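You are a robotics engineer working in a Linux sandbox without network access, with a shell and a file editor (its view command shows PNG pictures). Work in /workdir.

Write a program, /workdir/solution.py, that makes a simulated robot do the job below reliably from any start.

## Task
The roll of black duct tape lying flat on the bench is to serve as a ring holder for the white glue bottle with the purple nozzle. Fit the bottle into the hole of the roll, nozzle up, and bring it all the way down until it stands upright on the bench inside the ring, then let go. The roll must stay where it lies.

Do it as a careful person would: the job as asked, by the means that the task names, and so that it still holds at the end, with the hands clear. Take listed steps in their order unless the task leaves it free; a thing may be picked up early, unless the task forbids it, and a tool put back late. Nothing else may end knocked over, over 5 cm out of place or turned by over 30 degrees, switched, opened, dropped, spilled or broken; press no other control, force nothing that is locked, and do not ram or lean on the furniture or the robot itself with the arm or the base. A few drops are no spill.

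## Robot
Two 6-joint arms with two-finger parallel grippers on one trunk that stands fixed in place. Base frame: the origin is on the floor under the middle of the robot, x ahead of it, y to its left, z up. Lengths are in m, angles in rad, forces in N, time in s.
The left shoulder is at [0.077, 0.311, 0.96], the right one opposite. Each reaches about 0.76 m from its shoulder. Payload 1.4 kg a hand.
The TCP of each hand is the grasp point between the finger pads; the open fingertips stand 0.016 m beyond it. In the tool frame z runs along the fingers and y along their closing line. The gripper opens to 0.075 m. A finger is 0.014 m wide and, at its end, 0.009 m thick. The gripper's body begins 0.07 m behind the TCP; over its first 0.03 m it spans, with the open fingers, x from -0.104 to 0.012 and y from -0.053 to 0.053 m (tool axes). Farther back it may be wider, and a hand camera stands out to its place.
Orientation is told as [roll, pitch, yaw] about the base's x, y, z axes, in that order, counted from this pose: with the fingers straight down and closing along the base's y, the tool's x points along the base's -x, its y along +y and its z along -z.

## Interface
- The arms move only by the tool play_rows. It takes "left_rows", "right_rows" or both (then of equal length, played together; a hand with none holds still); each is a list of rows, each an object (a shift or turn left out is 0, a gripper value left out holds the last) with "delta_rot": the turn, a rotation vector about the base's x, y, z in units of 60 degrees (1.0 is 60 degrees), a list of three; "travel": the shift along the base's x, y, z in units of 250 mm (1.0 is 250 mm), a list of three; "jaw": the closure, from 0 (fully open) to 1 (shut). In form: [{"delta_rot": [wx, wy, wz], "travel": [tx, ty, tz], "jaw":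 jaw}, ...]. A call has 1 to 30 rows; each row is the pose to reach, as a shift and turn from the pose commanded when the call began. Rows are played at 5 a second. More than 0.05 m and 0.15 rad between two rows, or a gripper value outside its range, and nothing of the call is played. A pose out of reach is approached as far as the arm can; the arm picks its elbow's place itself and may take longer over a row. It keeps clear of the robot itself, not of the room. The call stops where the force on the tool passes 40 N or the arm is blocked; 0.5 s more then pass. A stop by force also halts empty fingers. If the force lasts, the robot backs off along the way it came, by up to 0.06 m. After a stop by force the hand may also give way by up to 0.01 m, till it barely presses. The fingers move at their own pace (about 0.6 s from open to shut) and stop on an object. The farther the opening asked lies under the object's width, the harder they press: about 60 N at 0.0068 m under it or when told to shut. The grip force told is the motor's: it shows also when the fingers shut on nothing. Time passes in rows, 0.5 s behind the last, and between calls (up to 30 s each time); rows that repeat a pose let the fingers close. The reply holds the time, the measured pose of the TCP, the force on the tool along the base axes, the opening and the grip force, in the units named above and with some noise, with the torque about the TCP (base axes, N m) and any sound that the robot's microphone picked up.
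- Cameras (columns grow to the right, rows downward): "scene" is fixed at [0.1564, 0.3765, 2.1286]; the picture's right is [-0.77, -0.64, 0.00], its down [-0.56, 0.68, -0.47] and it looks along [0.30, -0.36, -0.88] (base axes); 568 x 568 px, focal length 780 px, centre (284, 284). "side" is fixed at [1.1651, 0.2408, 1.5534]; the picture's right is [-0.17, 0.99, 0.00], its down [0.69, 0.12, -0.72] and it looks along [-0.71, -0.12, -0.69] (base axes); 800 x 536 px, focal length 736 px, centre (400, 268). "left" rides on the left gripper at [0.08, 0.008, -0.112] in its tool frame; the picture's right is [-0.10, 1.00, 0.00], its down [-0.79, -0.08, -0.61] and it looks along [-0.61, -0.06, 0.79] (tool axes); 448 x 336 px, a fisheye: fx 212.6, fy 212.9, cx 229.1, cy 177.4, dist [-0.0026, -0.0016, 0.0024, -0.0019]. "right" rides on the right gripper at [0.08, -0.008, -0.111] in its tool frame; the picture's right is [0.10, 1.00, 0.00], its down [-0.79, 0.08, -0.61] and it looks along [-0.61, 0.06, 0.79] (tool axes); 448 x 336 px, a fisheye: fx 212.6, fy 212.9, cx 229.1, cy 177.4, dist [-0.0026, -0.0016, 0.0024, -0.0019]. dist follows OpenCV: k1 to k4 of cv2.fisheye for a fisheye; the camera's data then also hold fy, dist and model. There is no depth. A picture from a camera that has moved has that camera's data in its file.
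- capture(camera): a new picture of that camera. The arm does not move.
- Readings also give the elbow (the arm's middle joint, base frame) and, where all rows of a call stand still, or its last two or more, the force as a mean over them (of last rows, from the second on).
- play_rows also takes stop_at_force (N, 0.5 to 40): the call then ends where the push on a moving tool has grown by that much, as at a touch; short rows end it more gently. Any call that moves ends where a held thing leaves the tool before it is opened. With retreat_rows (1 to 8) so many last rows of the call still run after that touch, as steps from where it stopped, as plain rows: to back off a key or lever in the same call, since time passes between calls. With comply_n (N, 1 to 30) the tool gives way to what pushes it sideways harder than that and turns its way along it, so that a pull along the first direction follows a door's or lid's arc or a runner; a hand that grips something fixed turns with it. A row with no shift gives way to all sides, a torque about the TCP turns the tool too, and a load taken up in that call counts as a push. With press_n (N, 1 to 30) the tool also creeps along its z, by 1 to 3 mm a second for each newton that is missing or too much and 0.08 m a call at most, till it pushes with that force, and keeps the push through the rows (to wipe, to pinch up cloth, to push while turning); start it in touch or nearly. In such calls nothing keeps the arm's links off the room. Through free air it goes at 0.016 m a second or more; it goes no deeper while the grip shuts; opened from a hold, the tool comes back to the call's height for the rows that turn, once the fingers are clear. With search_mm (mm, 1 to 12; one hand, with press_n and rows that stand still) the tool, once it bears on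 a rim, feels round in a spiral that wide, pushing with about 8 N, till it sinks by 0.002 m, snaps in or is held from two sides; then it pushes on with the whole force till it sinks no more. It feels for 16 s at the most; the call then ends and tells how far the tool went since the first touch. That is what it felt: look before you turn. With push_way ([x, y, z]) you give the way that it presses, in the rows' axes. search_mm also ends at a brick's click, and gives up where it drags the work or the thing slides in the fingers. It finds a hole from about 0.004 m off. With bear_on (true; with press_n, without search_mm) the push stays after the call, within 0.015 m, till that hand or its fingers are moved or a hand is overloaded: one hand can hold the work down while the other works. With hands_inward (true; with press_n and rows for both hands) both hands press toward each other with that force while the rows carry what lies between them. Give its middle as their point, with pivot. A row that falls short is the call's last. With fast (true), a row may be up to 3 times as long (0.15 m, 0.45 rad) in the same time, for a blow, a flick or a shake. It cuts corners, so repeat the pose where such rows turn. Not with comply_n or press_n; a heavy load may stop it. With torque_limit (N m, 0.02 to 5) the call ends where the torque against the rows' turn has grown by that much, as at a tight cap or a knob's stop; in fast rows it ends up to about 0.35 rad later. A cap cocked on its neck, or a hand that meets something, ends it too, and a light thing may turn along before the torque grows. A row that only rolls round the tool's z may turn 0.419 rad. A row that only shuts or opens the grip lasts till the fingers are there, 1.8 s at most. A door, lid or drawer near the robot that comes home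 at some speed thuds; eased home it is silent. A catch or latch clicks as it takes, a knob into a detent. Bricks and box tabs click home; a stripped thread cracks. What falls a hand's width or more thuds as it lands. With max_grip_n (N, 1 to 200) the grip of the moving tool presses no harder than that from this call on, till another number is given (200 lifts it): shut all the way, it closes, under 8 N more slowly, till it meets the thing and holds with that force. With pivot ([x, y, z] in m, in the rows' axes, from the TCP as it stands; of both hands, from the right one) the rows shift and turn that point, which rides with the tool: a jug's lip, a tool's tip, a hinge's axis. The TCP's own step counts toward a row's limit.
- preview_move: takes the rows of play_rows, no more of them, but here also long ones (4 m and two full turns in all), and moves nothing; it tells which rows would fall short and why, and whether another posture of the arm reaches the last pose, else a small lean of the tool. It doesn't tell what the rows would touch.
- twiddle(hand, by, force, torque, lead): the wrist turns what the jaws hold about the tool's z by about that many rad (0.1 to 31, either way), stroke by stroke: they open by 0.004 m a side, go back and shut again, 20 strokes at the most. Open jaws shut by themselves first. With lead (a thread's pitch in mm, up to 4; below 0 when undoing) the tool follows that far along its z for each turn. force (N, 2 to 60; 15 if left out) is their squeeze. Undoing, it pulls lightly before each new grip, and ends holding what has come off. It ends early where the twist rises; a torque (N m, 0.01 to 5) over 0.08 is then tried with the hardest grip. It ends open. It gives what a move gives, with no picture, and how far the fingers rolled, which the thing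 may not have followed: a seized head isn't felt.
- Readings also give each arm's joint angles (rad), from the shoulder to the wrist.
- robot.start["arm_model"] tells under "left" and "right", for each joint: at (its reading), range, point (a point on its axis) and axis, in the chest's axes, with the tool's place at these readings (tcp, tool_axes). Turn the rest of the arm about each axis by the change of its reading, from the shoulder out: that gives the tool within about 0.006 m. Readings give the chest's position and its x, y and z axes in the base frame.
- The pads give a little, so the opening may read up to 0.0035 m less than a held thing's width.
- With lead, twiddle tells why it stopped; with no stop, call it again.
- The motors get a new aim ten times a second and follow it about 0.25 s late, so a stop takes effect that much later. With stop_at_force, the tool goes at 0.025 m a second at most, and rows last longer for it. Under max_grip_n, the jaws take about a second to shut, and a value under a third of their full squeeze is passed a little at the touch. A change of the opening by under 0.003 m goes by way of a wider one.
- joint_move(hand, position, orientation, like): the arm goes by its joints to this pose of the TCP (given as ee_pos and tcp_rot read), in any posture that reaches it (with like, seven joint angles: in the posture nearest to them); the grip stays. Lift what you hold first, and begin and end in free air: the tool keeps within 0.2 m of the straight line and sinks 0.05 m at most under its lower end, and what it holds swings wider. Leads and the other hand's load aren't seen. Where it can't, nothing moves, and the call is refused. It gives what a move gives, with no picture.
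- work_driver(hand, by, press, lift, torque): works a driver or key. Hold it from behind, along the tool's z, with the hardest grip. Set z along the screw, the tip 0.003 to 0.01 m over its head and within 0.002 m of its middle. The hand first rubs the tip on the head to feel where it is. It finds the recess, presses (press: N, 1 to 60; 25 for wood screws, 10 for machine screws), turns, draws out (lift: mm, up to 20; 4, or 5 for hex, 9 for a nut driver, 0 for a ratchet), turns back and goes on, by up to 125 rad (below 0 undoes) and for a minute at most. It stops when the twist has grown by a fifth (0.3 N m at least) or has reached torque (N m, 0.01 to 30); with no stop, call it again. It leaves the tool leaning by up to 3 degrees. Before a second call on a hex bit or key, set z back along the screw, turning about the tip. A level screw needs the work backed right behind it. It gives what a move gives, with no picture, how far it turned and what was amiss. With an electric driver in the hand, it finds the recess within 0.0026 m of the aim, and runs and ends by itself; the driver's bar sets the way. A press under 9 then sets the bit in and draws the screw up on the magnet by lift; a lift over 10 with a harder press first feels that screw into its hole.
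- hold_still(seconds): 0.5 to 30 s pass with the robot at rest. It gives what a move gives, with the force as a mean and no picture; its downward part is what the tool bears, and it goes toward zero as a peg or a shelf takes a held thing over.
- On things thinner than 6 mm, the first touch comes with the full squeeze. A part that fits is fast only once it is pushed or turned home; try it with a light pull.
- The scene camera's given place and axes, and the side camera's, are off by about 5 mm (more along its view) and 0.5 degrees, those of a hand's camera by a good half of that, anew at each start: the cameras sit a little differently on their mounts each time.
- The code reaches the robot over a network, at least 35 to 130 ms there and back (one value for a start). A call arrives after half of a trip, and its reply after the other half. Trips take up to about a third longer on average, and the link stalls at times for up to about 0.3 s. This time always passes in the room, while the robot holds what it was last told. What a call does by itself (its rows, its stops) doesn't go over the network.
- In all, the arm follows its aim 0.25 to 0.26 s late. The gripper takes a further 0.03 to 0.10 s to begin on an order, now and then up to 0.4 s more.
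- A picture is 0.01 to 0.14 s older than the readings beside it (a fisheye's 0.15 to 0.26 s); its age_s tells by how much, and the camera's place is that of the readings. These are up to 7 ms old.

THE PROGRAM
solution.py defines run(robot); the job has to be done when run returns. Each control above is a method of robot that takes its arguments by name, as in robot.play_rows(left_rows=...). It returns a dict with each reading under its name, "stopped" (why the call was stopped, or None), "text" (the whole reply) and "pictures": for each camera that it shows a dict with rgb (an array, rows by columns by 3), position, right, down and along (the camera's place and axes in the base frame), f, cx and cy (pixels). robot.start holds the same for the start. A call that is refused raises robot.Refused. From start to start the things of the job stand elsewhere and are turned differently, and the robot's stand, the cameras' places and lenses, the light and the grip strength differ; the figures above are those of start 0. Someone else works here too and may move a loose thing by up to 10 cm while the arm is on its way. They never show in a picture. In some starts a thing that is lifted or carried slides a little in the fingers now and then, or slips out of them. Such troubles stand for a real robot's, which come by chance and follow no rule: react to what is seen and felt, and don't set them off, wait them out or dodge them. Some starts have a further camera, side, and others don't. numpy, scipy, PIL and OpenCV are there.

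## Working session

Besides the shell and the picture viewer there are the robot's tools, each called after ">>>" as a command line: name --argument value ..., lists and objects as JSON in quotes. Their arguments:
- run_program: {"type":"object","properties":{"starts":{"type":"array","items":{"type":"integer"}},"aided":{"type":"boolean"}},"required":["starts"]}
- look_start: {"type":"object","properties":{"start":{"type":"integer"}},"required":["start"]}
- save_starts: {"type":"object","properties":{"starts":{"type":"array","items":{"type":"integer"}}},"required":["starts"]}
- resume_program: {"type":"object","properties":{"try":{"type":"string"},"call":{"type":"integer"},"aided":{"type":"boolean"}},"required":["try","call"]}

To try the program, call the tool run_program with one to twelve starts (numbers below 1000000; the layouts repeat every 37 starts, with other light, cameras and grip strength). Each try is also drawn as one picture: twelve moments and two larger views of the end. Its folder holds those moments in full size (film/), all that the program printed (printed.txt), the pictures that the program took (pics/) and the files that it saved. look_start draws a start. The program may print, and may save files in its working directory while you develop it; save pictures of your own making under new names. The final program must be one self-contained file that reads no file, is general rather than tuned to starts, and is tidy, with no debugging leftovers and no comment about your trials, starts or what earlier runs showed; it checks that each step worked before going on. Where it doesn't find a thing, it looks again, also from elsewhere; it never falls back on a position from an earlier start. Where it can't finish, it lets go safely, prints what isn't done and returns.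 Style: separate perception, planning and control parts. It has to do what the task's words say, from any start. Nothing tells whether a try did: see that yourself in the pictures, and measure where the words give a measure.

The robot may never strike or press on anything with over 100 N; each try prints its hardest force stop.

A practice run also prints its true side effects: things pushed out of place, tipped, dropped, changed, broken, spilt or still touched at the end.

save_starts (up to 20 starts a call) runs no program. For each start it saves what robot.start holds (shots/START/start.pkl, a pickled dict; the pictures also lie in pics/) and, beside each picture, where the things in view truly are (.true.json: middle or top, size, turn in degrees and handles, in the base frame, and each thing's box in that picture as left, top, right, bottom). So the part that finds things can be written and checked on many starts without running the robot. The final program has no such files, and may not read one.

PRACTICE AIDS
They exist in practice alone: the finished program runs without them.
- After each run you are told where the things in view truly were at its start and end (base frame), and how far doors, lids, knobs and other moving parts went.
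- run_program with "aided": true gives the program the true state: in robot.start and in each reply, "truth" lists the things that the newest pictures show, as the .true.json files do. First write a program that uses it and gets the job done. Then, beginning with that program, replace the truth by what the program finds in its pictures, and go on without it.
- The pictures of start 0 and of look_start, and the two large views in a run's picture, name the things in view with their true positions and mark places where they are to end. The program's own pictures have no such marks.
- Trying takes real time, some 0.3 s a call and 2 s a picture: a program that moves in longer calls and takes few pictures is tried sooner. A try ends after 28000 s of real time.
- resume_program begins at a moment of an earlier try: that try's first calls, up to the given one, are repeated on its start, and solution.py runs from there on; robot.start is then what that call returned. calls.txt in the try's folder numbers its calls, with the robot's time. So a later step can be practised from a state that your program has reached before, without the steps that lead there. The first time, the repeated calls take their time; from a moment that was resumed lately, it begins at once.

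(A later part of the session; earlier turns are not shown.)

```bash
cd /workdir && cat src/g_arm.py src/h_job.py src/z_debug.py
```

```text
# ----------------------------------------------------------------------------
# Control: one arm
# ----------------------------------------------------------------------------

# Of each joint: N m per rad that it gives way, and the rad by which friction holds it back.
STIFFNESS = np.array([80.0, 80.0, 1.0, 80.0, 11.5, 11.5, 11.5])
FRICTION = np.array([0.003, 0.017, 0.0, 0.011, 0.008, 0.004, 0.004])
BOTTLE_WEIGHT, GRIP_FORCE = 3.05, 40
ROWS_PER_CALL = 30


class Arm:
    """Moves a hand along straight lines, aiming past the goal by what the soft joints lose."""

    def __init__(self, robot, side, hand):
        self.robot, self.side, self.hand = robot, side, hand
        self.chain = Chain(robot.start, side)
        self.joints = self.aim = self.chain.home
        self.turning = np.zeros(len(self.joints))
        self.load = 0.0

    @property
    def opening(self):
        return self.hand.shape.opening

    def read(self, reply):
        self.hand.follow(tool_reading(reply, self.side))
        self.hand.shape.opening = reply[self.side + "_opening"]
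        rough = np.array(reply[self.side + "_joint angles"])
        exact = self.chain.inverse(self.hand.carrier.pose, rough)
        self.joints = rough if exact is None else exact

    def play(self, aims, jaw=None, **options):
        """Sends joint aims as rows, each a shift and turn from the last aim of the call before."""
        for first in range(0, len(aims), ROWS_PER_CALL):
            part, origin, rows = aims[first:first + ROWS_PER_CALL], self.chain.forward(self.aim), []
            for aim in part:
                step = self.chain.forward(aim).minus(origin)
                rows.append({"travel": (step[:3] / 0.25).tolist(), "delta_rot": (step[3:] / (np.pi / 3)).tolist()})
                if jaw is not None:
                    rows[-1]["jaw"] = jaw
            try:
                reply = self.robot.play_rows(**{self.side + "_rows": rows}, **options)
            except self.robot.Refused as refusal:
                raise Setback(f"the {self.side} arm refused a move: {refusal}") from refusal
            self.read(reply)
            self.aim = self.joints if reply["stopped"] else part[-1]
            if reply["stopped"]:
                raise Setback(f"the {self.side} arm was stopped: {reply['stopped']}")

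    def sag(self, joints):
        tool, points, axes = self.chain.links(joints)
        return -self.load * np.cross(axes, tool.p - points)[:, 2] / STIFFNESS

    def joints_for(self, pose, near):
        joints = self.chain.inverse(self.hand.reading_for(pose), near)
        if joints is None:
            raise Setback(f"the {self.side} arm cannot reach that far")
        return joints

    def move(self, *goals, stride=0.012):
        """Takes the true hand through the goals, a stride at most in each row."""
        way = way_through([self.hand.pose, *goals], stride)[1:]
        joints, aims = self.joints, [self.aim]
        for pose in way:
            ahead = self.joints_for(pose, joints)
            self.turning = np.sign(ahead - joints) * (np.abs(ahead - joints) > 0.001 / len(way))
            aim = ahead - self.sag(ahead) + self.turning * FRICTION
            rows = steps_between(self.chain.forward(aims[-1]), self.chain.forward(aim), 0.04)
            aims.extend(np.linspace(aims[-1], aim, len(rows) + 1)[1:])
            joints = ahead
        self.play(aims[1:] + aims[-1:])

    def settle(self, goal):
        """Works off the last millimetres to a goal in free air, from the present aim."""
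        for _ in range(3):
            miss = self.joints_for(goal, self.joints) - self.joints
            error = goal.minus(self.hand.pose)
            if np.hypot(*error[:2]) < 0.0007 or np.linalg.norm(error[:3]) > 0.008:
                return
            turning = np.where(np.abs(miss) > 0.0006, np.sign(miss), self.turning)
            aim = self.aim + miss + 0.7 * (turning - self.turning) * FRICTION
            self.turning = turning
            self.play([aim] * 2)

    def bear(self, load):
        """From the next move on, allows for this weight in the hand."""
        self.load = load
        self.hand.doubt = min(1.0, self.hand.doubt + 0.15)

    def shut(self):
        self.play([self.aim] * 4, jaw=1.0, max_grip_n=GRIP_FORCE)

    def open(self):
        self.play([self.aim] * 3, jaw=0.0)


# ----------------------------------------------------------------------------
# Control: the job
# ----------------------------------------------------------------------------

ATTEMPTS = 8
GRIP_WIDTHS = {BODY_GRIP: (0.037, 0.054), CAP_GRIP: (0.025, 0.033)}
SMALL_SLIDE, LONG_SLIDE = 0.018, 0.12


class Job:
    def __init__(self, robot):
        self.world = World(robot)
        self.planner = Planner(robot.start, self.world)
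        self.arms = {side: Arm(robot, side, self.world.hands[side]) for side in SIDES}
        self.bottle, self.roll = self.world.things
        self.worker = None
        self.grip_width = 0.0
        self.safe_place = None

    def run(self):
        for _ in range(ATTEMPTS):
            try:
                self.find_things()
                self.bring_bottle_into_ring()
            except Setback as setback:
                print("Setback:", setback)
                self.let_go()
            else:
                self.rest()
                print("Done: the bottle stands upright on the bench inside the roll.")
                return
        print("Not done: the bottle does not stand inside the roll.")

    def find_things(self):
        if self.world.survey(self.world.fixed_cameras):
            return
        for outlook in (self.planner.rest_pose, self.planner.overlook_pose):
            for side in SIDES:
                self.travel(side, outlook(side))
            if self.world.survey([*self.world.fixed_cameras, *SIDES]):
                return
        raise Setback("no camera shows both the roll and the bottle standing")

    def bring_bottle_into_ring(self):
        for _ in range(3):
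            if self.world.bottle_is_in_ring():
                return
            transfer = self.planner.next_transfer()
            try:
                self.do_transfer(transfer)
            except Setback:
                self.planner.failures.append(transfer)
                raise
        if not self.world.bottle_is_in_ring():
            raise Setback("the bottle is still outside the ring")

    def do_transfer(self, transfer):
        watcher, foot = other(transfer.side), self.bottle.pose.p
        carrying = self.planner.carrying_poses(transfer, foot)
        self.travel(watcher, self.planner.watch_pose(watcher, transfer.approach(self.bottle.pose) + carrying))
        self.pick_up(transfer)
        if self.planner.goes_into_ring(transfer):
            self.carry_low(self.planner.beside_roll(self.bottle.pose.p * [1, 1, 0] + BENCH * UP),
                           transfer.last_heading)
            self.watch_closely(watcher, carrying[1:])
            self.insert()
        else:
            self.carry_low(transfer.place, transfer.last_heading)
        self.set_down(self.roll.pose.p if self.planner.goes_into_ring(transfer) else transfer.place)
        self.world.look(SMALL_SLIDE)
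        if not self.world.bottle_stands():
            raise Setback("the bottle has not come down on the bench")
        self.release()
        self.world.look(slide=0.0)
        if not self.world.bottle_stands():
            raise Setback("the bottle does not stand upright after letting go")
        self.bottle.pose = upright([*self.bottle.pose.p[:2], BENCH], self.bottle.pose.yaw)

    def travel(self, side, goal):
        self.arms[side].move(*self.planner.route(side, goal), stride=0.035)

    def watch_closely(self, side, working_poses):
        pose, roll = self.planner.watch_pose(side, working_poses), self.roll.pose.p
        if distance(pose.p, roll) < distance(self.world.hands[side].pose.p, roll) - 0.05:
            self.travel(side, pose)

    def pick_up(self, transfer):
        """Closes in on the bottle, looking at each stage, grips it and lifts it a little."""
        self.travel(transfer.side, transfer.approach(self.bottle.pose)[0])
        arm = self.worker = self.arms[transfer.side]
        planned = self.bottle.pose
        for stage in (1, 2, 2):
            self.world.look()
            change = self.bottle.pose.minus(planned)
            if np.linalg.norm(change[:3]) > 0.025 or abs(change[5]) > 0.3:
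                raise Setback("the bottle does not stand as it did when the grip was planned")
            goal = transfer.approach(self.bottle.pose)[stage]
            if np.linalg.norm(goal.p - arm.hand.pose.p) > 0.003:
                arm.move(goal)
        self.safe_place = self.bottle.pose.p
        arm.shut()
        narrowest, widest = GRIP_WIDTHS[transfer.height]
        if not narrowest < arm.opening < widest:
            raise Setback(f"the fingers closed to {arm.opening:.3f} m, which does not fit the grip")
        if transfer.height == BODY_GRIP:
            squared = wrap(arm.hand.pose.heading - self.bottle.pose.yaw, np.pi)
            self.bottle.pose = self.bottle.pose.moved(turn=0.5 * squared * UP)
        self.bottle.ride_on(arm.hand)
        self.grip_width = arm.opening
        arm.bear(BOTTLE_WEIGHT)
        self.steer(self.bottle.pose.p + CARRY_HEIGHT * UP, stride=0.004)
        self.world.look(SMALL_SLIDE)

    def steer(self, foot, heading=None, stride=0.01):
        """Brings the held bottle upright to a place, in short moves, feeling the hold after each."""
        arm = self.worker
        turn = 0.0 if heading is None else wrap(heading - arm.hand.pose.heading)
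        goal = upright(foot, self.bottle.pose.yaw + turn) @ self.bottle.local.inverse()
        for pose in steps_between(arm.hand.pose, goal, 0.025):
            arm.move(pose, stride=stride)
            if abs(arm.opening - self.grip_width) > 0.0025:
                raise Setback(f"the grip closed from {self.grip_width:.3f} m to {arm.opening:.3f} m")
            if arm.hand.pose.p[2] > pose.p[2] + 0.015:
                raise Setback("the hand is higher than it would be with the bottle hanging in it")
        return goal

    def centre(self, height):
        """Holds the bottle over the middle of the hole with its foot this high, and looks."""
        self.worker.settle(self.steer(self.roll.pose.p + height * UP, stride=0.008))
        self.world.look(SMALL_SLIDE)

    def carry_low(self, place, heading):
        """Carries the bottle just above the bench, looking on the way."""
        start, first_heading = self.bottle.pose.p, self.worker.hand.pose.heading
        legs = 1 + int(distance(start, place) / 0.08)
        for share in np.arange(1, legs + 1) / legs:
            self.safe_place = np.r_[(start + share * (place - start))[:2], BENCH]
            self.steer(self.safe_place + CARRY_HEIGHT * UP, first_heading + share * wrap(heading - first_heading))
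            self.world.look(SMALL_SLIDE)

    def insert(self):
        """Raises the bottle over the rim, centres it on the hole and lowers it in."""
        self.steer(self.safe_place + HOP_HEIGHT * UP)
        self.world.look(SMALL_SLIDE)
        if self.bottle.pose.p[2] < BENCH + HOP_HEIGHT - 0.005:
            self.steer(self.safe_place + HOP_HEIGHT * UP)
        for tolerance in (0.0015, 0.002, 0.0025, 0.003):
            self.centre(HOP_HEIGHT)
            if self.world.off_centre() < tolerance:
                break
        else:
            raise Setback("the bottle does not come to hang over the middle of the hole")
        for height in (ROLL.HEIGHT - 0.010, CARRY_HEIGHT):
            self.centre(height)
            if self.bottle.pose.p[2] > BENCH + max(height + 0.008, ROLL.HEIGHT - 0.003):
                raise Setback("the bottle has not gone into the hole")

    def set_down(self, place):
        """Lets the bench take the bottle's weight; the soft arm sinks on as long as it does not."""
        arm = self.worker
        self.steer(np.r_[place[:2], BENCH + 0.004], stride=0.006)
        for _ in range(4):
            hanging = arm.hand.pose
            arm.bear(0.0)
            arm.move(hanging.moved(-0.005 * UP), stride=0.002)
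            sunk = hanging.p[2] - arm.hand.pose.p[2]
            if sunk < 0.014:
                return
            arm.bear(BOTTLE_WEIGHT)
            arm.move(hanging.moved((0.004 - sunk) * UP))
        raise Setback("the bottle finds nothing to stand on")

    def release(self):
        """Takes the pull off the arm, opens the fingers and draws the hand back."""
        arm = self.worker
        if arm.load:
            arm.bear(0.0)
            arm.move(arm.hand.pose)
        self.bottle.ride_on(None)
        arm.open()
        arm.move(backed(arm.hand.pose, *RETREAT))
        self.worker = None

    def let_go(self):
        """After a setback: puts a held bottle down where it can stand, and clears the hands."""
        steps = [self.rest]
        if self.worker:
            steps.insert(0, self.release)
        if self.bottle.carrier and self.worker.opening > 0.004:
            steps[:0] = [lambda: self.world.look(LONG_SLIDE), self.put_down_safely]
        for step in steps:
            try:
                step()
            except Setback as setback:
                print("While letting go:", setback)

    def put_down_safely(self):
        """Takes a bottle that hangs or leans in the fingers upright over free bench, or into the hole."""
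        self.grip_width, foot = self.worker.opening, self.bottle.pose.p
        if self.world.bottle_stands():
            return
        if self.world.off_centre() < 0.012 and foot[2] < BENCH + ROLL.HEIGHT - 0.005:
            foot = self.roll.pose.p
        elif self.world.off_centre() < BESIDE_ROLL - 0.012 and foot[2] > BENCH + 0.5 * ROLL.HEIGHT:
            height = max(foot[2] - BENCH, HOP_HEIGHT)
            self.steer(np.r_[foot[:2], BENCH + height])
            self.steer(self.safe_place + height * UP)
            foot = self.safe_place
        self.set_down(foot)

    def rest(self):
        for side in SIDES:
            self.travel(side, self.planner.rest_pose(side))


def run(robot):
    Job(robot).run()


# ---- debug tail (not part of the final program)
import pickle, time as _time
_D = dict(looks=[], truth={}, t=0.0, pics={}, f=None)
def _say(*a):
    print(f"{_D['t']:6.1f}", *a, file=_D['f'], flush=True)
class _Spy:
    def __init__(self, r):
        self.r, self.start, self.Refused = r, r.start, r.Refused; self.note(r.start)
    def note(self, x):
        for t in x.get('truth', []) or []: _D['truth'][t['name']] = t
        _D['t'] = x.get('t', _D['t']); _D['pics'].update(x.get('pictures') or {})
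        if x.get('heard'): _say('HEARD', x['heard'])
        return x
    def __getattr__(self, n):
        return lambda **k: self.note(getattr(self.r, n)(**k))
def _state(w):
    P = lambda p: (p.p, p.R)
    return dict(hands={s: (P(h.carrier.pose), P(h.local), P(h.mount), h.doubt, h.shape.opening) for s, h in w.hands.items()},
                bottle=P(w.bottle.pose), roll=P(w.roll.pose), held=[s for s, h in w.hands.items() if w.bottle.carrier is h])
def _tr():
    b, r = _D['truth'].get('glue bottle'), _D['truth'].get('duct tape roll')
    return b, r
_look, _confirm = World.look, World.confirm
def _c(self, views):
    ag = []
    for v in views:
        for t in self.things:
            s = Edges(v, t, self.scenery).support(); ag.append(f"{s.sum() / (len(s) + 10):.2f}/{len(s)}")
    b, r = _tr(); e = ''
    if b and r:
        c = self.bottle.pose.apply(0.0875 * UP) - self.roll.pose.apply(0.025 * UP)
        e = f"err {np.round(1000 * (c - (np.array(b['centre']) - r['centre'])), 1)} yaw {np.degrees(wrap(self.bottle.pose.yaw - np.radians(b['yaw']))):.0f} tilt {np.degrees(self.bottle.pose.tilt):.1f}/{b['tilt']}"
    ch = ''
    for s, h in self.hands.items():
        d = h.local.minus(Pose(*_D['before']['hands'][s][1])); ch += f" {s[0]}:d{h.doubt:.2f} {1000 * np.linalg.norm(d[:3]):.1f}mm {np.degrees(np.linalg.norm(d[3:])):.1f}"
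    _say(f"look{len(_D['looks'])}", ' '.join(ag), 'off', np.round(1000 * (self.bottle.pose.p - self.roll.pose.p), 1), e, ch)
    _confirm(self, views)
def _l(self, *a, **k):
    _D['before'] = _state(self)
    try:
        return _look(self, *a, **k)
    finally:
        _D['looks'].append(dict(before=_D['before'], after=_state(self), args=(a, k), pics={s: _D['pics'][s] for s in SIDES}, truth=_tr(), t=_D['t']))
World.look, World.confirm = _l, _c
def _wrap(name):
    f = getattr(Job, name)
    def g(self, *a, **k):
        x = ''
        if name == 'do_transfer':
            T = a[0]; x = f"{T.side} h{T.height} dip{np.degrees(T.dip):.0f} {np.degrees(T.heading):.0f}>{np.degrees(T.last_heading):.0f}"
            print(x)
        _say(name, x)
        try:
            return f(self, *a, **k)
        except Setback as e:
            _say(' !', name, e); raise
        finally:
            b, r = _tr()
            if name in ('pick_up', 'set_down', 'release', 'put_down_safely', 'find_things') and b and r: _say('   true', b['centre'], b['yaw'], b['tilt'], r['centre'], 'op', [a.opening for a in self.arms.values()])
    setattr(Job, name, g)
for _n in ('find_things', 'do_transfer', 'pick_up', 'insert', 'set_down', 'release', 'let_go', 'put_down_safely'): _wrap(_n)
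def run(robot):
    np.set_printoptions(suppress=True)
    _D['f'] = open('trace.txt', 'w')
    spy = _Spy(robot)
    if NO_SIDE: spy.start = dict(robot.start, pictures={k: v for k, v in robot.start['pictures'].items() if k != 'side'})
    try:
        Job(spy).run()
    finally:
        pickle.dump(_D['looks'], open('looks.pkl', 'wb'))
NO_SIDE = True
```

```bash
cd /workdir && ls runs | tail -20; ls runs/009_start0; cut -c1-210 runs/009_start0/trace.txt
```

```text
007_start10
007_start11
007_start18
007_start2
007_start22
007_start9
008_start1
008_start24
008_start26
008_start27
009_start0
009_start13
009_start14
009_start17
009_start21
009_start22
009_start3
009_start4
009_start6
009_start9
calls.txt
film
film.png
looks.pkl
pics
printed.txt
solution.py
trace.txt
   0.0 find_things 
   0.0    true [0.666, 0.082, 0.887] 83.0 0 [0.706, -0.068, 0.825] op [0.0748, 0.0751]
   0.0 do_transfer left h0.141 dip15 10>-44
   8.4 pick_up 
  12.3 look0 0.47/119 0.35/173 0.59/83 0.55/210 off [-40.7 149.3   0. ] err [-0.8 -0.7  0.5] yaw -0 tilt 0.0/0  l:d1.00 21.9mm 4.6 r:d1.00 18.3mm 5.0
  17.4 look1 0.55/272 0.69/119 0.57/84 0.56/212 off [-40.2 151.3   0.2] err [-0.3  1.4  0.7] yaw 1 tilt 0.1/0  l:d0.45 4.2mm 1.6 r:d0.10 0.2mm 0.1
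  21.1 look2 0.54/262 0.70/72 0.58/87 0.54/214 off [-40.2 151.   -0.2] err [-0.2  1.1  0.3] yaw 0 tilt 0.1/0  l:d0.34 2.8mm 0.5 r:d0.10 0.1mm 0.0
  28.1  ! pick_up the left arm was stopped: stopped in row 6 (left hand): the held thing left the tool; the commanded pose is now the measured one
  28.1    true [0.668, 0.081, 0.887] 83.0 0 [0.706, -0.068, 0.825] op [0.0002, 0.0751]
  28.1  ! do_transfer the left arm was stopped: stopped in row 6 (left hand): the held thing left the tool; the commanded pose is now the measured one
  28.1 let_go 
  28.1 release 
  33.6    true [0.668, 0.081, 0.887] 83.0 0 [0.706, -0.068, 0.825] op [0.0749, 0.0751]
  40.0 find_things 
  40.0    true [0.668, 0.081, 0.887] 83.0 0 [0.706, -0.068, 0.825] op [0.0749, 0.0751]
  40.0 do_transfer left h0.141 dip15 10>-44
  47.0 pick_up 
  50.3 look3 0.52/155 0.41/144 0.58/98 0.57/208 off [-40.  148.9   0.1] err [-2.  -0.1  0.6] yaw 1 tilt 0.0/0  l:d1.00 3.7mm 1.3 r:d1.00 5.6mm 0.5
  54.9 look4 0.55/272 0.71/129 0.58/99 0.56/205 off [-39.8 149.9   0.2] err [-1.8  1.   0.7] yaw 1 tilt 0.1/0  l:d0.36 1.7mm 0.7 r:d0.10 0.2mm 0.1
  58.4 look5 0.54/265 0.70/74 0.57/98 0.56/208 off [-40.1 149.5  -0.1] err [-2.1  0.5  0.4] yaw 1 tilt 0.0/0  l:d0.33 1.6mm 0.3 r:d0.10 0.0mm 0.0
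  64.3 look6 0.55/254 0.68/69 0.52/90 0.56/206 off [-39.8 149.4  11.5] err [-1.1  0.4 -0. ] yaw 1 tilt 0.8/0  l:d0.30 2.0mm 0.5 r:d0.10 0.3mm 0.1
  64.3    true [0.668, 0.08, 0.899] 83.0 0 [0.706, -0.068, 0.825] op [0.0289, 0.0751]
  83.0 look7 0.54/258 0.60/66 0.56/100 0.52/208 off [-13.2  95.5  12.4] err [-0.6 -0.1 -0.2] yaw -0 tilt 2.8/2  l:d0.93 11.2mm 3.2 r:d0.10 0.1mm 0.1
  83.0 set_down 
  87.5    true [0.68, 0.028, 0.888] 30.0 0 [0.706, -0.068, 0.825] op [0.0289, 0.0751]
  87.5 look8 0.55/256 0.61/58 0.56/113 0.53/211 off [-26.9  96.7  -0.7] err [-0.8  0.7 -1.2] yaw -1 tilt 0.1/0  l:d0.34 1.6mm 0.6 r:d0.10 0.2mm 0.1
  87.5 release 
  93.5    true [0.68, 0.027, 0.887] 30.0 0 [0.706, -0.068, 0.825] op [0.075, 0.0751]
  93.5 look9 0.52/239 0.68/61 0.60/122 0.54/211 off [-27.   95.5  -0.5] err [-0.6  1.3  0. ] yaw -0 tilt 0.6/0  l:d0.45 2.1mm 0.4 r:d0.10 0.1mm 0.0
  93.5 do_transfer right h0.084 dip20 27>19
  96.7 pick_up 
  98.6 look10 0.43/160 0.63/51 0.52/216 0.76/140 off [-27.4  95.3  -0.2] err [-1.4  0.2  0.3] yaw 0 tilt 0.1/0  l:d0.79 5.9mm 1.0 r:d0.82 12.5mm 4.1
 103.1 look11 0.42/158 0.54/23 0.50/262 0.62/122 off [-28.   95.1  -0.2] err [-2.1  0.1  0.3] yaw -0 tilt 0.0/0  l:d0.10 0.1mm 0.1 r:d0.35 1.4mm 1.6
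 106.5 look12 0.41/80 0.60/44 0.48/285 0.59/115 off [-27.5  94.3  -0.6] err [-1.4 -0.8 -0.1] yaw -1 tilt 0.1/0  l:d0.10 0.2mm 0.1 r:d0.34 3.8mm 1.9
 113.8  ! pick_up the right arm was stopped: stopped in row 5 (right hand): the arm was blocked; the commanded pose is now the measured one
 113.8    true [0.678, 0.021, 0.888] 29.0 2 [0.706, -0.068, 0.825] op [0.075, 0.0408]
 113.8  ! do_transfer the right arm was stopped: stopped in row 5 (right hand): the arm was blocked; the commanded pose is now the measured one
 113.8 let_go 
 113.8 look13 0.29/114 0.60/35 0.53/232 0.67/101 off [-33.   86.7   1.5] err [-0.1 -0.4  0.8] yaw 0 tilt 3.4/2  l:d0.10 0.3mm 0.0 r:d0.35 2.9mm 0.7
 113.8 put_down_safely 
 113.8    true [0.678, 0.021, 0.888] 29.0 2 [0.706, -0.068, 0.825] op [0.075, 0.0408]
 113.8 release 
 123.0    true [0.675, 0.02, 0.887] 29.0 0 [0.706, -0.068, 0.825] op [0.075, 0.0748]
 129.4 find_things 
 129.4    true [0.675, 0.02, 0.887] 29.0 0 [0.706, -0.068, 0.825] op [0.075, 0.0748]
 129.4 do_transfer right h0.084 dip20 27>19
 137.3 pick_up 
 140.8 look14 0.42/165 0.64/46 0.57/192 0.59/152 off [-32.5  87.9  -0.1] err [-1.5 -0.1  0.4] yaw 2 tilt 0.0/0  l:d1.00 4.1mm 0.4 r:d1.00 1.7mm 1.0
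 145.7 look15 0.42/155 0.59/35 0.51/274 0.69/159 off [-33.   87.7  -0.3] err [-1.9 -0.4  0.2] yaw 1 tilt 0.1/0  l:d0.10 0.1mm 0.0 r:d0.36 1.0mm 0.8
 149.0 look16 0.46/96 0.62/50 0.46/260 0.62/99 off [-33.   87.5  -0.1] err [-1.9 -0.4  0.4] yaw 1 tilt 0.1/0  l:d0.10 0.1mm 0.1 r:d0.33 2.5mm 0.3
 156.1  ! pick_up the hand is higher than it would be with the bottle hanging in it
 156.1    true [0.683, 0.022, 0.91] 29.0 3 [0.706, -0.068, 0.825] op [0.075, 0.0412]
 156.1  ! do_transfer the hand is higher than it would be with the bottle hanging in it
 156.1 let_go 
 156.1 look17 0.36/100 0.61/56 0.42/278 0.72/81 off [-22.4  92.1  22.8] err [-2.   0.2  0.3] yaw 2 tilt 2.1/3  l:d0.10 0.7mm 0.1 r:d0.41 5.8mm 1.3
 156.1 put_down_safely 
 156.1 set_down 
 161.1  ! set_down the hand is higher than it would be with the bottle hanging in it
 161.1    true [0.694, 0.026, 0.907] 29.0 4 [0.706, -0.068, 0.825] op [0.075, 0.0412]
 161.1  ! put_down_safely the hand is higher than it would be with the bottle hanging in it
 161.1    true [0.694, 0.026, 0.907] 29.0 4 [0.706, -0.068, 0.825] op [0.075, 0.0412]
 161.1 release 
 166.4    true [0.695, 0.027, 0.887] 29.0 0 [0.706, -0.068, 0.825] op [0.075, 0.0749]
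 173.0 find_things 
 173.0    true [0.695, 0.027, 0.887] 29.0 0 [0.706, -0.068, 0.825] op [0.075, 0.0749]
 173.0 do_transfer right h0.084 dip20 26>19
 180.5 pick_up 
 184.0 look18 0.36/114 0.66/72 0.56/180 0.53/225 off [-11.4  95.9  -0. ] err [-0.4  0.9  0.5] yaw 1 tilt 0.0/0  l:d1.00 10.5mm 1.8 r:d1.00 7.7mm 1.0
 188.9 look19 0.32/102 0.66/73 0.49/280 0.71/156 off [-11.9  95.8  -0. ] err [-0.8  0.7  0.5] yaw 1 tilt 0.1/0  l:d0.10 0.0mm 0.0 r:d0.37 0.8mm 0.8
 192.0 look20 0.33/78 0.61/54 0.45/262 0.68/79 off [-10.6  95.3  -0.1] err [0.6 0.2 0.4] yaw 1 tilt 0.1/0  l:d0.10 0.1mm 0.1 r:d0.33 1.6mm 0.6
 199.1  ! pick_up the hand is higher than it would be with the bottle hanging in it
 199.1    true [0.704, 0.029, 0.905] 27.0 2 [0.706, -0.068, 0.825] op [0.075, 0.0405]
 199.1  ! do_transfer the hand is higher than it would be with the bottle hanging in it
 199.1 let_go 
 199.1 look21 0.39/69 0.65/53 0.42/256 0.66/68 off [ 0.9 97.8 17. ] err [ 1.   1.  -0.5] yaw 1 tilt 1.2/2  l:d0.10 0.2mm 0.1 r:d0.42 6.3mm 0.7
 199.1 put_down_safely 
 199.1 set_down 
 203.9  ! set_down the hand is higher than it would be with the bottle hanging in it
 203.9    true [0.713, 0.035, 0.914] 27.0 4 [0.706, -0.068, 0.825] op [0.075, 0.0405]
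 203.9  ! put_down_safely the hand is higher than it would be with the bottle hanging in it
 203.9    true [0.713, 0.035, 0.914] 27.0 4 [0.706, -0.068, 0.825] op [0.075, 0.0405]
 203.9 release 
 209.2    true [0.715, 0.035, 0.887] 27.0 0 [0.706, -0.068, 0.825] op [0.075, 0.0747]
 215.8 find_things 
 215.8    true [0.715, 0.035, 0.887] 27.0 0 [0.706, -0.068, 0.825] op [0.075, 0.0747]
 215.8 do_transfer right h0.141 dip5 26>19
 222.8 pick_up 
 226.3 look22 0.46/170 0.49/115 0.48/72 0.00/0 off [  7.1 105.4   0. ] err [-1.9  2.4  0.5] yaw 2 tilt 0.0/0  l:d1.00 16.4mm 2.9 r:d1.00 3.4mm 1.4
 230.4 look23 0.44/171 0.49/117 0.50/179 0.50/19 off [  6.9 105.6   0. ] err [-2.1  2.7  0.5] yaw 1 tilt 0.0/0  l:d0.10 0.1mm 0.0 r:d0.37 0.5mm 1.1
 233.8 look24 0.43/155 0.49/95 0.44/193 0.00/0 off [  7.3 106.1   0.1] err [-1.7  3.2  0.6] yaw 1 tilt 0.0/0  l:d0.10 0.2mm 0.1 r:d0.33 3.8mm 0.9
 241.2  ! pick_up the right arm was stopped: stopped in row 6 (right hand): the held thing left the tool; the commanded pose is now the measured one
 241.2    true [0.731, 0.037, 0.887] 28.0 0 [0.706, -0.068, 0.825] op [0.075, 0.0]
 241.2  ! do_transfer the right arm was stopped: stopped in row 6 (right hand): the held thing left the tool; the commanded pose is now the measured one
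 241.2 let_go 
 241.2 release 
 246.7    true [0.731, 0.037, 0.887] 28.0 0 [0.706, -0.068, 0.825] op [0.075, 0.0747]
 253.9 find_things 
 253.9    true [0.731, 0.037, 0.887] 28.0 0 [0.706, -0.068, 0.825] op [0.075, 0.0747]
 253.9 do_transfer right h0.141 dip5 26>19
 260.4 pick_up 
 264.1 look25 0.44/126 0.53/115 0.50/90 0.00/0 off [ 23.3 108.3  -0.1] err [-1.7  3.3  0.4] yaw 2 tilt 0.0/0  l:d1.00 3.8mm 0.2 r:d1.00 3.3mm 1.5
 268.7 look26 0.42/143 0.53/122 0.49/213 0.63/55 off [ 24.4 107.   -0.4] err [-0.5  2.   0.1] yaw 3 tilt 0.1/0  l:d0.10 0.4mm 0.0 r:d0.37 4.7mm 1.6
 272.2 look27 0.45/120 0.53/91 0.45/217 0.30/12 off [ 24.5 106.9  -1. ] err [-0.5  1.7 -0.5] yaw 1 tilt 0.2/0  l:d0.10 0.3mm 0.1 r:d0.34 1.3mm 0.9
 278.8  ! pick_up the right arm was stopped: stopped in row 6 (right hand): the arm was blocked; the commanded pose is now the measured one
 278.8    true [0.728, 0.037, 0.888] 28.0 2 [0.706, -0.068, 0.825] op [0.075, 0.0287]
 278.8  ! do_transfer the right arm was stopped: stopped in row 6 (right hand): the arm was blocked; the commanded pose is now the measured one
 278.8 let_go 
 278.8 look28 0.46/127 0.54/94 0.52/199 0.37/20 off [ 20.5 104.8  -0.8] err [ 1.1 -0.1 -1.4] yaw 1 tilt 1.7/2  l:d0.10 0.2mm 0.1 r:d0.29 1.6mm 0.2
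 278.8 put_down_safely 
 278.8    true [0.728, 0.037, 0.888] 28.0 2 [0.706, -0.068, 0.825] op [0.075, 0.0287]
 278.8 release 
 286.8    true [0.726, 0.036, 0.887] 28.0 0 [0.706, -0.068, 0.825] op [0.075, 0.0749]
 293.8 find_things 
 293.8    true [0.726, 0.036, 0.887] 28.0 0 [0.706, -0.068, 0.825] op [0.075, 0.0749]
 293.8 do_transfer right h0.141 dip5 26>19
 301.0 pick_up 
 304.8 look29 0.43/151 0.54/125 0.46/76 0.00/0 off [ 18.  107.1   0. ] err [-2.   3.1  0.5] yaw 3 tilt 0.0/0  l:d1.00 1.0mm 0.3 r:d1.00 6.1mm 1.0
 309.3 look30 0.44/152 0.53/128 0.49/177 0.50/23 off [ 17.2 108.3   0.3] err [-2.9  4.3  0.8] yaw 3 tilt 0.0/0  l:d0.10 0.1mm 0.1 r:d0.37 5.1mm 0.9
 312.1 look31 0.45/139 0.54/93 0.44/194 0.00/0 off [ 17.  108.7   0.3] err [-3.   4.6  0.8] yaw 2 tilt 0.0/0  l:d0.10 0.1mm 0.1 r:d0.32 6.1mm 1.2
 319.5  ! pick_up the right arm was stopped: stopped in row 6 (right hand): the held thing left the tool; the commanded pose is now the measured one
 319.5    true [0.732, 0.036, 0.887] 32.0 0 [0.706, -0.068, 0.825] op [0.075, 0.0001]
 319.5  ! do_transfer the right arm was stopped: stopped in row 6 (right hand): the held thing left the tool; the commanded pose is now the measured one
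 319.5 let_go 
 319.5 release 
 325.2    true [0.732, 0.036, 0.887] 32.0 0 [0.706, -0.068, 0.825] op [0.075, 0.075]
 332.2 find_things 
 332.2    true [0.732, 0.036, 0.887] 32.0 0 [0.706, -0.068, 0.825] op [0.075, 0.075]
 332.2 do_transfer right h0.141 dip5 26>19
 339.2 pick_up 
 342.9 look32 0.40/147 0.51/120 0.52/100 0.00/0 off [ 24.3 107.8  -0. ] err [-1.7  3.7  0.5] yaw 2 tilt 0.0/0  l:d1.00 2.9mm 0.5 r:d1.00 4.2mm 2.0
 346.9 look33 0.41/150 0.51/123 0.51/212 0.60/63 off [ 25.8 106.1  -0.5] err [-0.3  2.1 -0. ] yaw 3 tilt 0.0/0  l:d0.10 0.3mm 0.1 r:d0.38 4.2mm 1.3
 350.6 look34 0.41/130 0.51/94 0.44/222 0.40/21 off [ 26.6 105.7  -1.3] err [ 0.6  1.4 -0.8] yaw 2 tilt 0.2/0  l:d0.10 0.3mm 0.1 r:d0.34 1.2mm 1.2
 357.3  ! pick_up the right arm was stopped: stopped in row 6 (right hand): the arm was blocked; the commanded pose is now the measured one
 357.3    true [0.73, 0.033, 0.888] 32.0 2 [0.706, -0.068, 0.825] op [0.075, 0.0286]
 357.3  ! do_transfer the right arm was stopped: stopped in row 6 (right hand): the arm was blocked; the commanded pose is now the measured one
 357.3 let_go 
 357.3 look35 0.42/132 0.52/95 0.54/202 0.41/27 off [ 23.1 102.4  -0.8] err [ 2.4  0.1 -1.4] yaw 3 tilt 2.3/2  l:d0.10 0.2mm 0.1 r:d0.29 1.7mm 0.7
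 357.3 put_down_safely 
 357.3    true [0.73, 0.033, 0.888] 32.0 2 [0.706, -0.068, 0.825] op [0.075, 0.0286]
 357.3 release 
 365.2    true [0.727, 0.033, 0.887] 32.0 0 [0.706, -0.068, 0.825] op [0.075, 0.075]
```

```bash
cd /workdir && cut -c1-210 runs/009_start13/trace.txt; head -c 1500 runs/009_start13/calls.txt
```

```text
   0.0 find_things 
   0.0    true [0.75, 0.158, 0.887] -122.0 0 [0.703, -0.151, 0.825] op [0.0749, 0.075]
   0.0 do_transfer left h0.141 dip5 9>-28
  11.0 pick_up 
  14.9 look0 0.60/76 0.00/0 0.40/25 0.46/202 off [ 45.4 312.2  -0. ] err [-1.6  3.2  0.5] yaw 2 tilt 0.0/0  l:d1.00 16.4mm 4.7 r:d1.00 10.5mm 5.3
  19.3 look1 0.61/219 0.00/0 0.41/25 0.46/208 off [ 45.5 312.4  -0. ] err [-1.5  3.4  0.5] yaw 3 tilt 0.0/0  l:d0.44 5.6mm 1.0 r:d0.10 0.1mm 0.0
  22.4 look2 0.54/230 0.00/0 0.41/24 0.45/206 off [ 45.6 312.6   0. ] err [-1.4  3.6  0.5] yaw 3 tilt 0.0/0  l:d0.33 3.9mm 0.5 r:d0.10 0.2mm 0.0
  28.8 look3 0.59/205 0.00/0 0.27/18 0.45/204 off [ 45.1 311.   12.8] err [-2.3  2.   1.3] yaw 3 tilt 0.7/1  l:d0.33 0.7mm 0.1 r:d0.10 0.1mm 0.1
  28.8    true [0.75, 0.159, 0.899] -122.0 1 [0.703, -0.151, 0.825] op [0.029, 0.075]
  33.9 look4 0.58/209 0.00/0 0.27/32 0.45/201 off [ 31.5 240.7  11. ] err [-0.8  1.8 -0.5] yaw 3 tilt 0.5/0  l:d0.46 2.0mm 0.4 r:d0.10 0.2mm 0.0
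  38.9 look5 0.57/208 0.52/42 0.35/74 0.44/210 off [ 22.5 167.5  14.4] err [-1.7  0.6  0.9] yaw 1 tilt 1.0/1  l:d0.46 5.4mm 1.8 r:d0.10 0.2mm 0.1
  44.0 look6 0.57/205 0.45/58 0.44/110 0.45/213 off [14.9 99.7 22.6] err [-1.6 -0.1  4.1] yaw -1 tilt 1.7/1  l:d0.43 5.1mm 2.1 r:d0.10 0.2mm 0.1
  44.0 set_down 
  48.2    true [0.715, -0.054, 0.888] -158.0 1 [0.703, -0.151, 0.825] op [0.029, 0.075]
  48.2 look7 0.59/210 0.66/77 0.39/105 0.43/211 off [10.5 98.3  0.1] err [-0.4  2.7 -0.5] yaw 0 tilt 1.2/1  l:d0.33 2.6mm 1.5 r:d0.10 0.1mm 0.1
  48.2 release 
  53.7    true [0.714, -0.055, 0.887] -158.0 0 [0.703, -0.151, 0.825] op [0.0748, 0.075]
  53.7 look8 0.59/246 0.65/124 0.39/135 0.43/213 off [10.9 97.7  0.3] err [0.5 2.3 0.8] yaw -1 tilt 0.5/0  l:d0.53 4.9mm 1.0 r:d0.10 0.1mm 0.1
  53.7 do_transfer right h0.084 dip20 21>13
  57.8 pick_up 
  59.6 look9 0.60/131 0.68/81 0.40/212 0.67/117 off [11.9 96.3  0.4] err [0.8 0.4 0.9] yaw -1 tilt 0.1/0  l:d0.93 5.0mm 2.3 r:d0.93 9.3mm 3.7
  63.8 look10 0.56/110 0.63/51 0.41/263 0.70/146 off [12.5 95.7  0.3] err [ 1.5 -0.1  0.8] yaw -2 tilt 0.1/0  l:d0.10 0.2mm 0.1 r:d0.36 2.2mm 1.2
  67.0 look11 0.56/70 0.59/71 0.39/259 0.63/67 off [13.8 95.1 -0.1] err [ 2.7 -0.8  0.4] yaw -2 tilt 0.1/0  l:d0.10 0.2mm 0.1 r:d0.33 3.4mm 1.2
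  72.3 look12 0.59/75 0.60/68 0.37/256 0.63/83 off [13.9 95.8  9.3] err [3.2 0.2 0.8] yaw -1 tilt 0.4/0  l:d0.10 0.2mm 0.1 r:d0.30 4.9mm 1.6
  72.3    true [0.714, -0.055, 0.896] -158.0 0 [0.703, -0.151, 0.825] op [0.0748, 0.0407]
  75.6  ! do_transfer the grip closed from 0.041 m to 0.035 m
  75.6 let_go 
  75.6 look13 0.61/99 0.64/61 0.38/252 0.58/68 off [14.5 92.5 -0.8] err [ 3.7 -0.4 -1.4] yaw -1 tilt 1.3/1  l:d0.10 0.2mm 0.2 r:d0.22 1.1mm 1.2
  75.6 put_down_safely 
  75.6    true [0.714, -0.056, 0.888] -160.0 1 [0.703, -0.151, 0.825] op [0.0748, 0.0347]
  75.6 release 
  83.2    true [0.714, -0.057, 0.887] -160.0 0 [0.703, -0.151, 0.825] op [0.0748, 0.075]
  89.7 find_things 
  89.7    true [0.714, -0.057, 0.887] -160.0 0 [0.703, -0.151, 0.825] op [0.0748, 0.075]
  89.7 do_transfer right h0.084 dip20 21>13
  96.9 pick_up 
 100.2 look14 0.61/125 0.66/82 0.44/210 0.44/192 off [10.8 95.4  0.1] err [-0.3  1.4  0.6] yaw 0 tilt 0.0/0  l:d1.00 3.1mm 0.6 r:d1.00 8.2mm 1.8
 105.1 look15 0.57/105 0.62/47 0.45/265 0.74/129 off [11.1 94.1  0. ] err [0.1 0.1 0.5] yaw -1 tilt 0.0/0  l:d0.10 0.4mm 0.1 r:d0.38 3.6mm 1.3
 108.5 look16 0.53/69 0.52/74 0.42/259 0.65/69 off [11.6 93.4 -0.3] err [ 0.6 -0.7  0.2] yaw -1 tilt 0.1/0  l:d0.10 0.2mm 0.1 r:d0.33 4.5mm 1.1
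 114.4 look17 0.57/73 0.61/74 0.38/247 0.67/87 off [13.1 95.  11. ] err [1.6 0.  0.5] yaw -1 tilt 0.3/0  l:d0.10 0.2mm 0.2 r:d0.33 4.3mm 0.8
 114.4    true [0.714, -0.056, 0.898] -160.0 0 [0.703, -0.151, 0.825] op [0.0748, 0.0408]
 118.2 look18 0.58/71 0.56/70 0.38/240 0.67/92 off [14.1 94.  15. ] err [ 1.9 -0.5  0.5] yaw -0 tilt 0.8/0  l:d0.10 0.2mm 0.1 r:d0.20 2.5mm 0.8
 118.2 insert 
 121.0  ! insert the right arm was stopped: stopped in row 3 (right hand): the arm was blocked; the commanded pose is now the measured one
 121.0  ! do_transfer the right arm was stopped: stopped in row 3 (right hand): the arm was blocked; the commanded pose is now the measured one
 121.0 let_go 
 121.0 look19 0.24/68 0.58/66 0.36/243 0.65/104 off [ 3.4 90.1  8.6] err [ 5.7 -0.3 -0.1] yaw -0 tilt 3.9/4  l:d0.10 0.5mm 0.2 r:d0.18 3.9mm 0.6
 121.0 put_down_safely 
 121.0 set_down 
 126.0  ! set_down the hand is higher than it would be with the bottle hanging in it
 126.0    true [0.708, -0.057, 0.903] -168.0 3 [0.703, -0.151, 0.825] op [0.0748, 0.0408]
 126.0  ! put_down_safely the hand is higher than it would be with the bottle hanging in it
 126.0    true [0.708, -0.057, 0.903] -168.0 3 [0.703, -0.151, 0.825] op [0.0748, 0.0408]
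 126.0 release 
 131.1    true [0.712, -0.055, 0.887] -168.0 0 [0.703, -0.151, 0.825] op [0.0748, 0.0748]
 137.9 find_things 
 137.9    true [0.712, -0.055, 0.887] -168.0 0 [0.703, -0.151, 0.825] op [0.0748, 0.0748]
 137.9 do_transfer right h0.084 dip20 11>13
 145.6 pick_up 
 148.9 look20 0.54/113 0.68/72 0.53/184 0.38/178 off [10.6 97.6  0.1] err [1.6 1.7 0.6] yaw 1 tilt 0.1/0  l:d1.00 2.9mm 0.2 r:d1.00 10.6mm 1.5
 153.6 look21 0.49/82 0.70/71 0.47/281 0.68/144 off [ 9.6 96.7  0.2] err [0.7 0.9 0.7] yaw -1 tilt 0.2/0  l:d0.10 0.2mm 0.1 r:d0.38 8.8mm 2.4
 156.8 look22 0.57/81 0.63/55 0.45/249 0.62/81 off [10.9 95.6 -0. ] err [ 2.  -0.2  0.5] yaw -1 tilt 0.1/0  l:d0.10 0.1mm 0.1 r:d0.33 2.6mm 0.3
 163.3  ! pick_up the grip closed from 0.041 m to 0.014 m
 163.3    true [0.715, -0.05, 0.888] -167.0 1 [0.703, -0.151, 0.825] op [0.0748, 0.0139]
 163.3  ! do_transfer the grip closed from 0.041 m to 0.014 m
 163.3 let_go 
 163.3 look23 0.60/102 0.68/61 0.25/184 0.07/7 off [ 12.2 100.7   2.3] err [-3.   2.6  1.7] yaw -3 tilt 2.8/1  l:d0.10 0.1mm 0.1 r:d0.59 7.7mm 3.9
 163.3 put_down_safely 
 163.3    true [0.715, -0.05, 0.888] -167.0 1 [0.703, -0.151, 0.825] op [0.0748, 0.0139]
 163.3 release 
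 171.7    true [0.721, -0.048, 0.887] -167.0 0 [0.703, -0.151, 0.825] op [0.0748, 0.0748]
 178.3 find_things 
 178.3    true [0.721, -0.048, 0.887] -167.0 0 [0.703, -0.151, 0.825] op [0.0748, 0.0748]
 178.3 do_transfer right h0.084 dip20 21>13
 186.1 pick_up 
 189.3 look24 0.54/130 0.55/105 0.43/178 0.37/173 off [ 18.4 104.1  -0. ] err [0.3 1.1 0.5] yaw 1 tilt 0.0/0  l:d1.00 3.1mm 1.0 r:d1.00 11.9mm 3.9
 193.9 look25 0.55/121 0.56/100 0.39/285 0.73/121 off [ 18.4 102.7   0.1] err [ 0.4 -0.2  0.6] yaw -1 tilt 0.1/0  l:d0.10 0.2mm 0.1 r:d0.39 4.3mm 1.6
 196.8 look26 0.56/82 0.54/89 0.37/265 0.61/61 off [ 19.6 102.2  -0.2] err [ 1.5 -0.8  0.3] yaw -1 tilt 0.1/0  l:d0.10 0.0mm 0.1 r:d0.33 3.5mm 0.7
 203.0  ! pick_up the hand is higher than it would be with the bottle hanging in it
 203.0    true [0.729, -0.045, 0.914] -167.0 3 [0.703, -0.151, 0.825] op [0.0748, 0.0422]
 203.0  ! do_transfer the hand is higher than it would be with the bottle hanging in it
 203.0 let_go 
 203.0 look27 0.53/80 0.57/75 0.36/268 0.41/45 off [ 33.5 107.5  26.2] err [ 1.5  0.6 -0.5] yaw -2 tilt 4.0/3  l:d0.10 0.2mm 0.1 r:d0.44 6.3mm 1.5
 203.0 put_down_safely 
 203.0 set_down 
 207.3  ! set_down the hand is higher than it would be with the bottle hanging in it
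 207.3    true [0.744, -0.04, 0.915] -167.0 4 [0.703, -0.151, 0.825] op [0.0748, 0.0421]
 207.3  ! put_down_safely the hand is higher than it would be with the bottle hanging in it
 207.3    true [0.744, -0.04, 0.915] -167.0 4 [0.703, -0.151, 0.825] op [0.0748, 0.0421]
 207.3 release 
 212.5    true [0.746, -0.035, 0.887] -167.0 0 [0.703, -0.151, 0.825] op [0.0748, 0.075]
 219.5 find_things 
 219.5    true [0.746, -0.035, 0.887] -167.0 0 [0.703, -0.151, 0.825] op [0.0748, 0.075]
 219.5 do_transfer right h0.141 dip5 21>13
 225.9 pick_up 
 229.4 look28 0.58/127 0.50/118 0.44/67 0.00/0 off [ 43.3 117.2   0. ] err [0.3 1.3 0.5] yaw -1 tilt 0.0/0  l:d1.00 2.6mm 0.7 r:d1.00 16.2mm 1.0
 233.7 look29 0.60/128 0.53/118 0.37/188 0.00/0 off [ 43.4 117.3   0.1] err [0.3 1.3 0.6] yaw -1 tilt 0.0/0  l:d0.10 0.1mm 0.0 r:d0.40 14.8mm 2.5
 236.4 look30 0.60/131 0.57/82 0.39/183 0.00/0 off [ 43.6 117.3   0.1] err [0.5 1.4 0.6] yaw -1 tilt 0.0/0  l:d0.10 0.1mm 0.0 r:d0.31 3.1mm 1.7
 241.2  ! pick_up the fingers closed to 0.014 m, which does not fit the grip
 241.2    true [0.745, -0.032, 0.888] -167.0 2 [0.703, -0.151, 0.825] op [0.0748, 0.0141]
 241.2  ! do_transfer the fingers closed to 0.014 m, which does not fit the grip
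 241.2 let_go 
 241.2 release 
 245.6    true [0.746, -0.035, 0.887] -167.0 0 [0.703, -0.151, 0.825] op [0.0748, 0.075]
 252.8 find_things 
 252.8    true [0.746, -0.035, 0.887] -167.0 0 [0.703, -0.151, 0.825] op [0.0748, 0.075]
 252.8 do_transfer right h0.141 dip5 21>13
 260.3 pick_up 
 263.8 look31 0.60/126 0.53/124 0.46/72 0.00/0 off [ 44.5 116.5   0. ] err [1.5 0.5 0.5] yaw -1 tilt 0.0/0  l:d1.00 1.4mm 0.6 r:d1.00 11.8mm 1.8
 268.0 look32 0.60/127 0.52/124 0.37/181 0.00/0 off [ 44.5 116.6   0. ] err [1.5 0.6 0.5] yaw -1 tilt 0.0/0  l:d0.10 0.1mm 0.0 r:d0.39 12.6mm 2.4
 270.6 look33 0.59/130 0.57/84 0.38/196 0.00/0 off [ 44.6 116.7   0. ] err [1.5 0.7 0.5] yaw -1 tilt 0.0/0  l:d0.10 0.1mm 0.1 r:d0.32 1.9mm 1.0
 275.8  ! pick_up the fingers closed to 0.013 m, which does not fit the grip
 275.8    true [0.745, -0.032, 0.888] -167.0 2 [0.703, -0.151, 0.825] op [0.0748, 0.0134]
 275.8  ! do_transfer the fingers closed to 0.013 m, which does not fit the grip
 275.8 let_go 
 275.8 release 
 280.2    true [0.746, -0.035, 0.887] -167.0 0 [0.703, -0.151, 0.825] op [0.0748, 0.0747]
 287.3 find_things 
 287.3    true [0.746, -0.035, 0.887] -167.0 0 [0.703, -0.151, 0.825] op [0.0748, 0.0747]
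 287.3 do_transfer right h0.141 dip5 21>13
 293.4 pick_up 
 296.9 look34 0.61/129 0.51/129 0.45/69 0.00/0 off [ 43.1 117.2  -0. ] err [0.1 1.2 0.5] yaw -1 tilt 0.0/0  l:d1.00 2.1mm 0.6 r:d1.00 12.2mm 1.1
 300.8 look35 0.61/126 0.50/129 0.37/188 0.00/0 off [ 43.  117.1  -0. ] err [0.  1.1 0.5] yaw -1 tilt 0.0/0  l:d0.10 0.1mm 0.0 r:d0.38 14.5mm 1.6
 303.4 look36 0.62/128 0.55/83 0.37/188 0.00/0 off [ 43.9 116.6  -0.1] err [1.  0.6 0.4] yaw -1 tilt 0.0/0  l:d0.10 0.2mm 0.0 r:d0.30 2.0mm 0.7
 307.9  ! pick_up the fingers closed to 0.013 m, which does not fit the grip
 307.9    true [0.745, -0.032, 0.888] -167.0 2 [0.703, -0.151, 0.825] op [0.0748, 0.0133]
 307.9  ! do_transfer the fingers closed to 0.013 m, which does not fit the grip
 307.9 let_go 
 307.9 release 
 312.3    true [0.746, -0.035, 0.887] -167.0 0 [0.703, -0.151, 0.825] op [0.0748, 0.0745]
 319.6 find_things 
 319.6    true [0.746, -0.035, 0.887] -167.0 0 [0.703, -0.151, 0.825] op [0.0748, 0.0745]
 319.6 do_transfer right h0.084 dip20 21>13
 325.3 pick_up 
 328.8 look37 0.61/127 0.52/125 0.45/182 0.32/127 off [ 42.8 118.4   0.1] err [-0.1  2.4  0.6] yaw 0 tilt 0.0/0  l:d1.00 1.7mm 0.2 r:d1.00 6.0mm 1.5
 333.5 look38 0.57/120 0.51/123 0.36/290 0.67/85 off [ 43.6 116.8   0.2] err [0.5 1.1 0.7] yaw 1 tilt 0.2/0  l:d0.10 0.4mm 0.2 r:d0.38 7.4mm 1.7
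 336.6 look39 0.55/76 0.43/113 0.25/287 0.20/55 off [ 43.7 116.3   0.1] err [0.6 0.5 0.6] yaw 1 tilt 0.2/0  l:d0.10 0.2mm 0.0 r:d0.31 11.9mm 5.2
 342.9  ! pick_up the hand is higher than it would be with the bottle hanging in it
 342.9    true [0.755, -0.028, 0.949] -167.0 6 [0.703, -0.151, 0.825] op [0.0748, 0.0395]
 342.9  ! do_transfer the hand is higher than it would be with the bottle hanging in it
 342.9 let_go 
 342.9 look40 0.57/76 0.54/97 0.35/260 0.00/0 off [ 61.  126.9  62.2] err [3.  0.7 0.4] yaw 0 tilt 4.4/6  l:d0.10 0.2mm 0.1 r:d0.62 3.9mm 3.3
 342.9 put_down_safely 
 342.9 set_down 
 346.7  ! set_down the hand is higher than it would be with the bottle hanging in it
 346.7    true [0.752, -0.029, 0.898] -167.0 3 [0.703, -0.151, 0.825] op [0.0748, 0.0395]
 346.7  ! put_down_safely the hand is higher than it would be with the bottle hanging in it
 346.7    true [0.752, -0.029, 0.898] -167.0 3 [0.703, -0.151, 0.825] op [0.0748, 0.0395]
 346.7 release 
 347.5  ! release the right arm was stopped: stopped in row 2 (right hand): the force on the tool passed its limit at 40 N (the readings are from after the stop); the commanded pose is now the measured one
 347.5    true [0.751, -0.029, 0.888] -166.0 1 [0.703, -0.151, 0.825] op [0.0748, 0.0395]
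1 0.1 s capture
2 11.0 s play_rows
3 14.9 s play_rows
4 14.9 s capture
5 15.0 s capture
6 19.3 s play_rows
7 19.4 s capture
8 19.4 s capture
9 22.4 s play_rows
10 22.5 s capture
11 22.6 s capture
12 24.4 s play_rows
13 27.2 s play_rows
14 28.8 s play_rows
15 28.9 s capture
16 28.9 s capture
17 31.1 s play_rows
18 32.5 s play_rows
19 33.9 s play_rows
20 34.0 s capture
21 34.1 s capture
22 36.2 s play_rows
23 37.6 s play_rows
24 38.9 s play_rows
25 39.0 s capture
26 39.1 s capture
27 41.2 s play_rows
28 42.6 s play_rows
29 44.0 s play_rows
30 44.1 s capture
31 44.1 s capture
32 46.6 s play_rows
33 48.2 s play_rows
34 48.2 s capture
35 48.3 s capture
36 50.9 s play_rows
37 53.7 s play_rows
38 53.8 s capture
39 53.9 s capture
40 57.8 s play_rows
41 59.6 s play_rows
42 59.7 s capture
43 59.8 s capture
44 63.8 s play_rows
45 63.9 s capture
46 64.0 s capture
47 67.0 s play_rows
48 67.1 s capture
49 67.2 s capture
50 70.7 s play_rows
51 72.3 s play_rows
52 72.4 s capture
53 72.5 s capture
54 75.6 s play_rows
55 75.7 s capture
56 75.7 s capture
57 79.0 s play_rows
58 80.4 s play_rows
59 83.2 s play_rows
60 86.2 s play_rows
61 89.7 s play_rows
62 89.7 s capture
63 96.9 s play_rows
64 100.2 s play_rows
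65 100.3 s capture
66 100.4 s capture
67 105.1 s play_rows
68 105.1 s capture
69 105.2 s capture
70 108.5 s play_rows
71 108.6 s capture
72 108.7 s capture
73 110.5 s play_rows
74 112.8 s play_rows
75 114.4 s play_rows
76 114.5 s capture
77 114.5 s capture
78 116.8 s play_rows
79 118.2 s 
```

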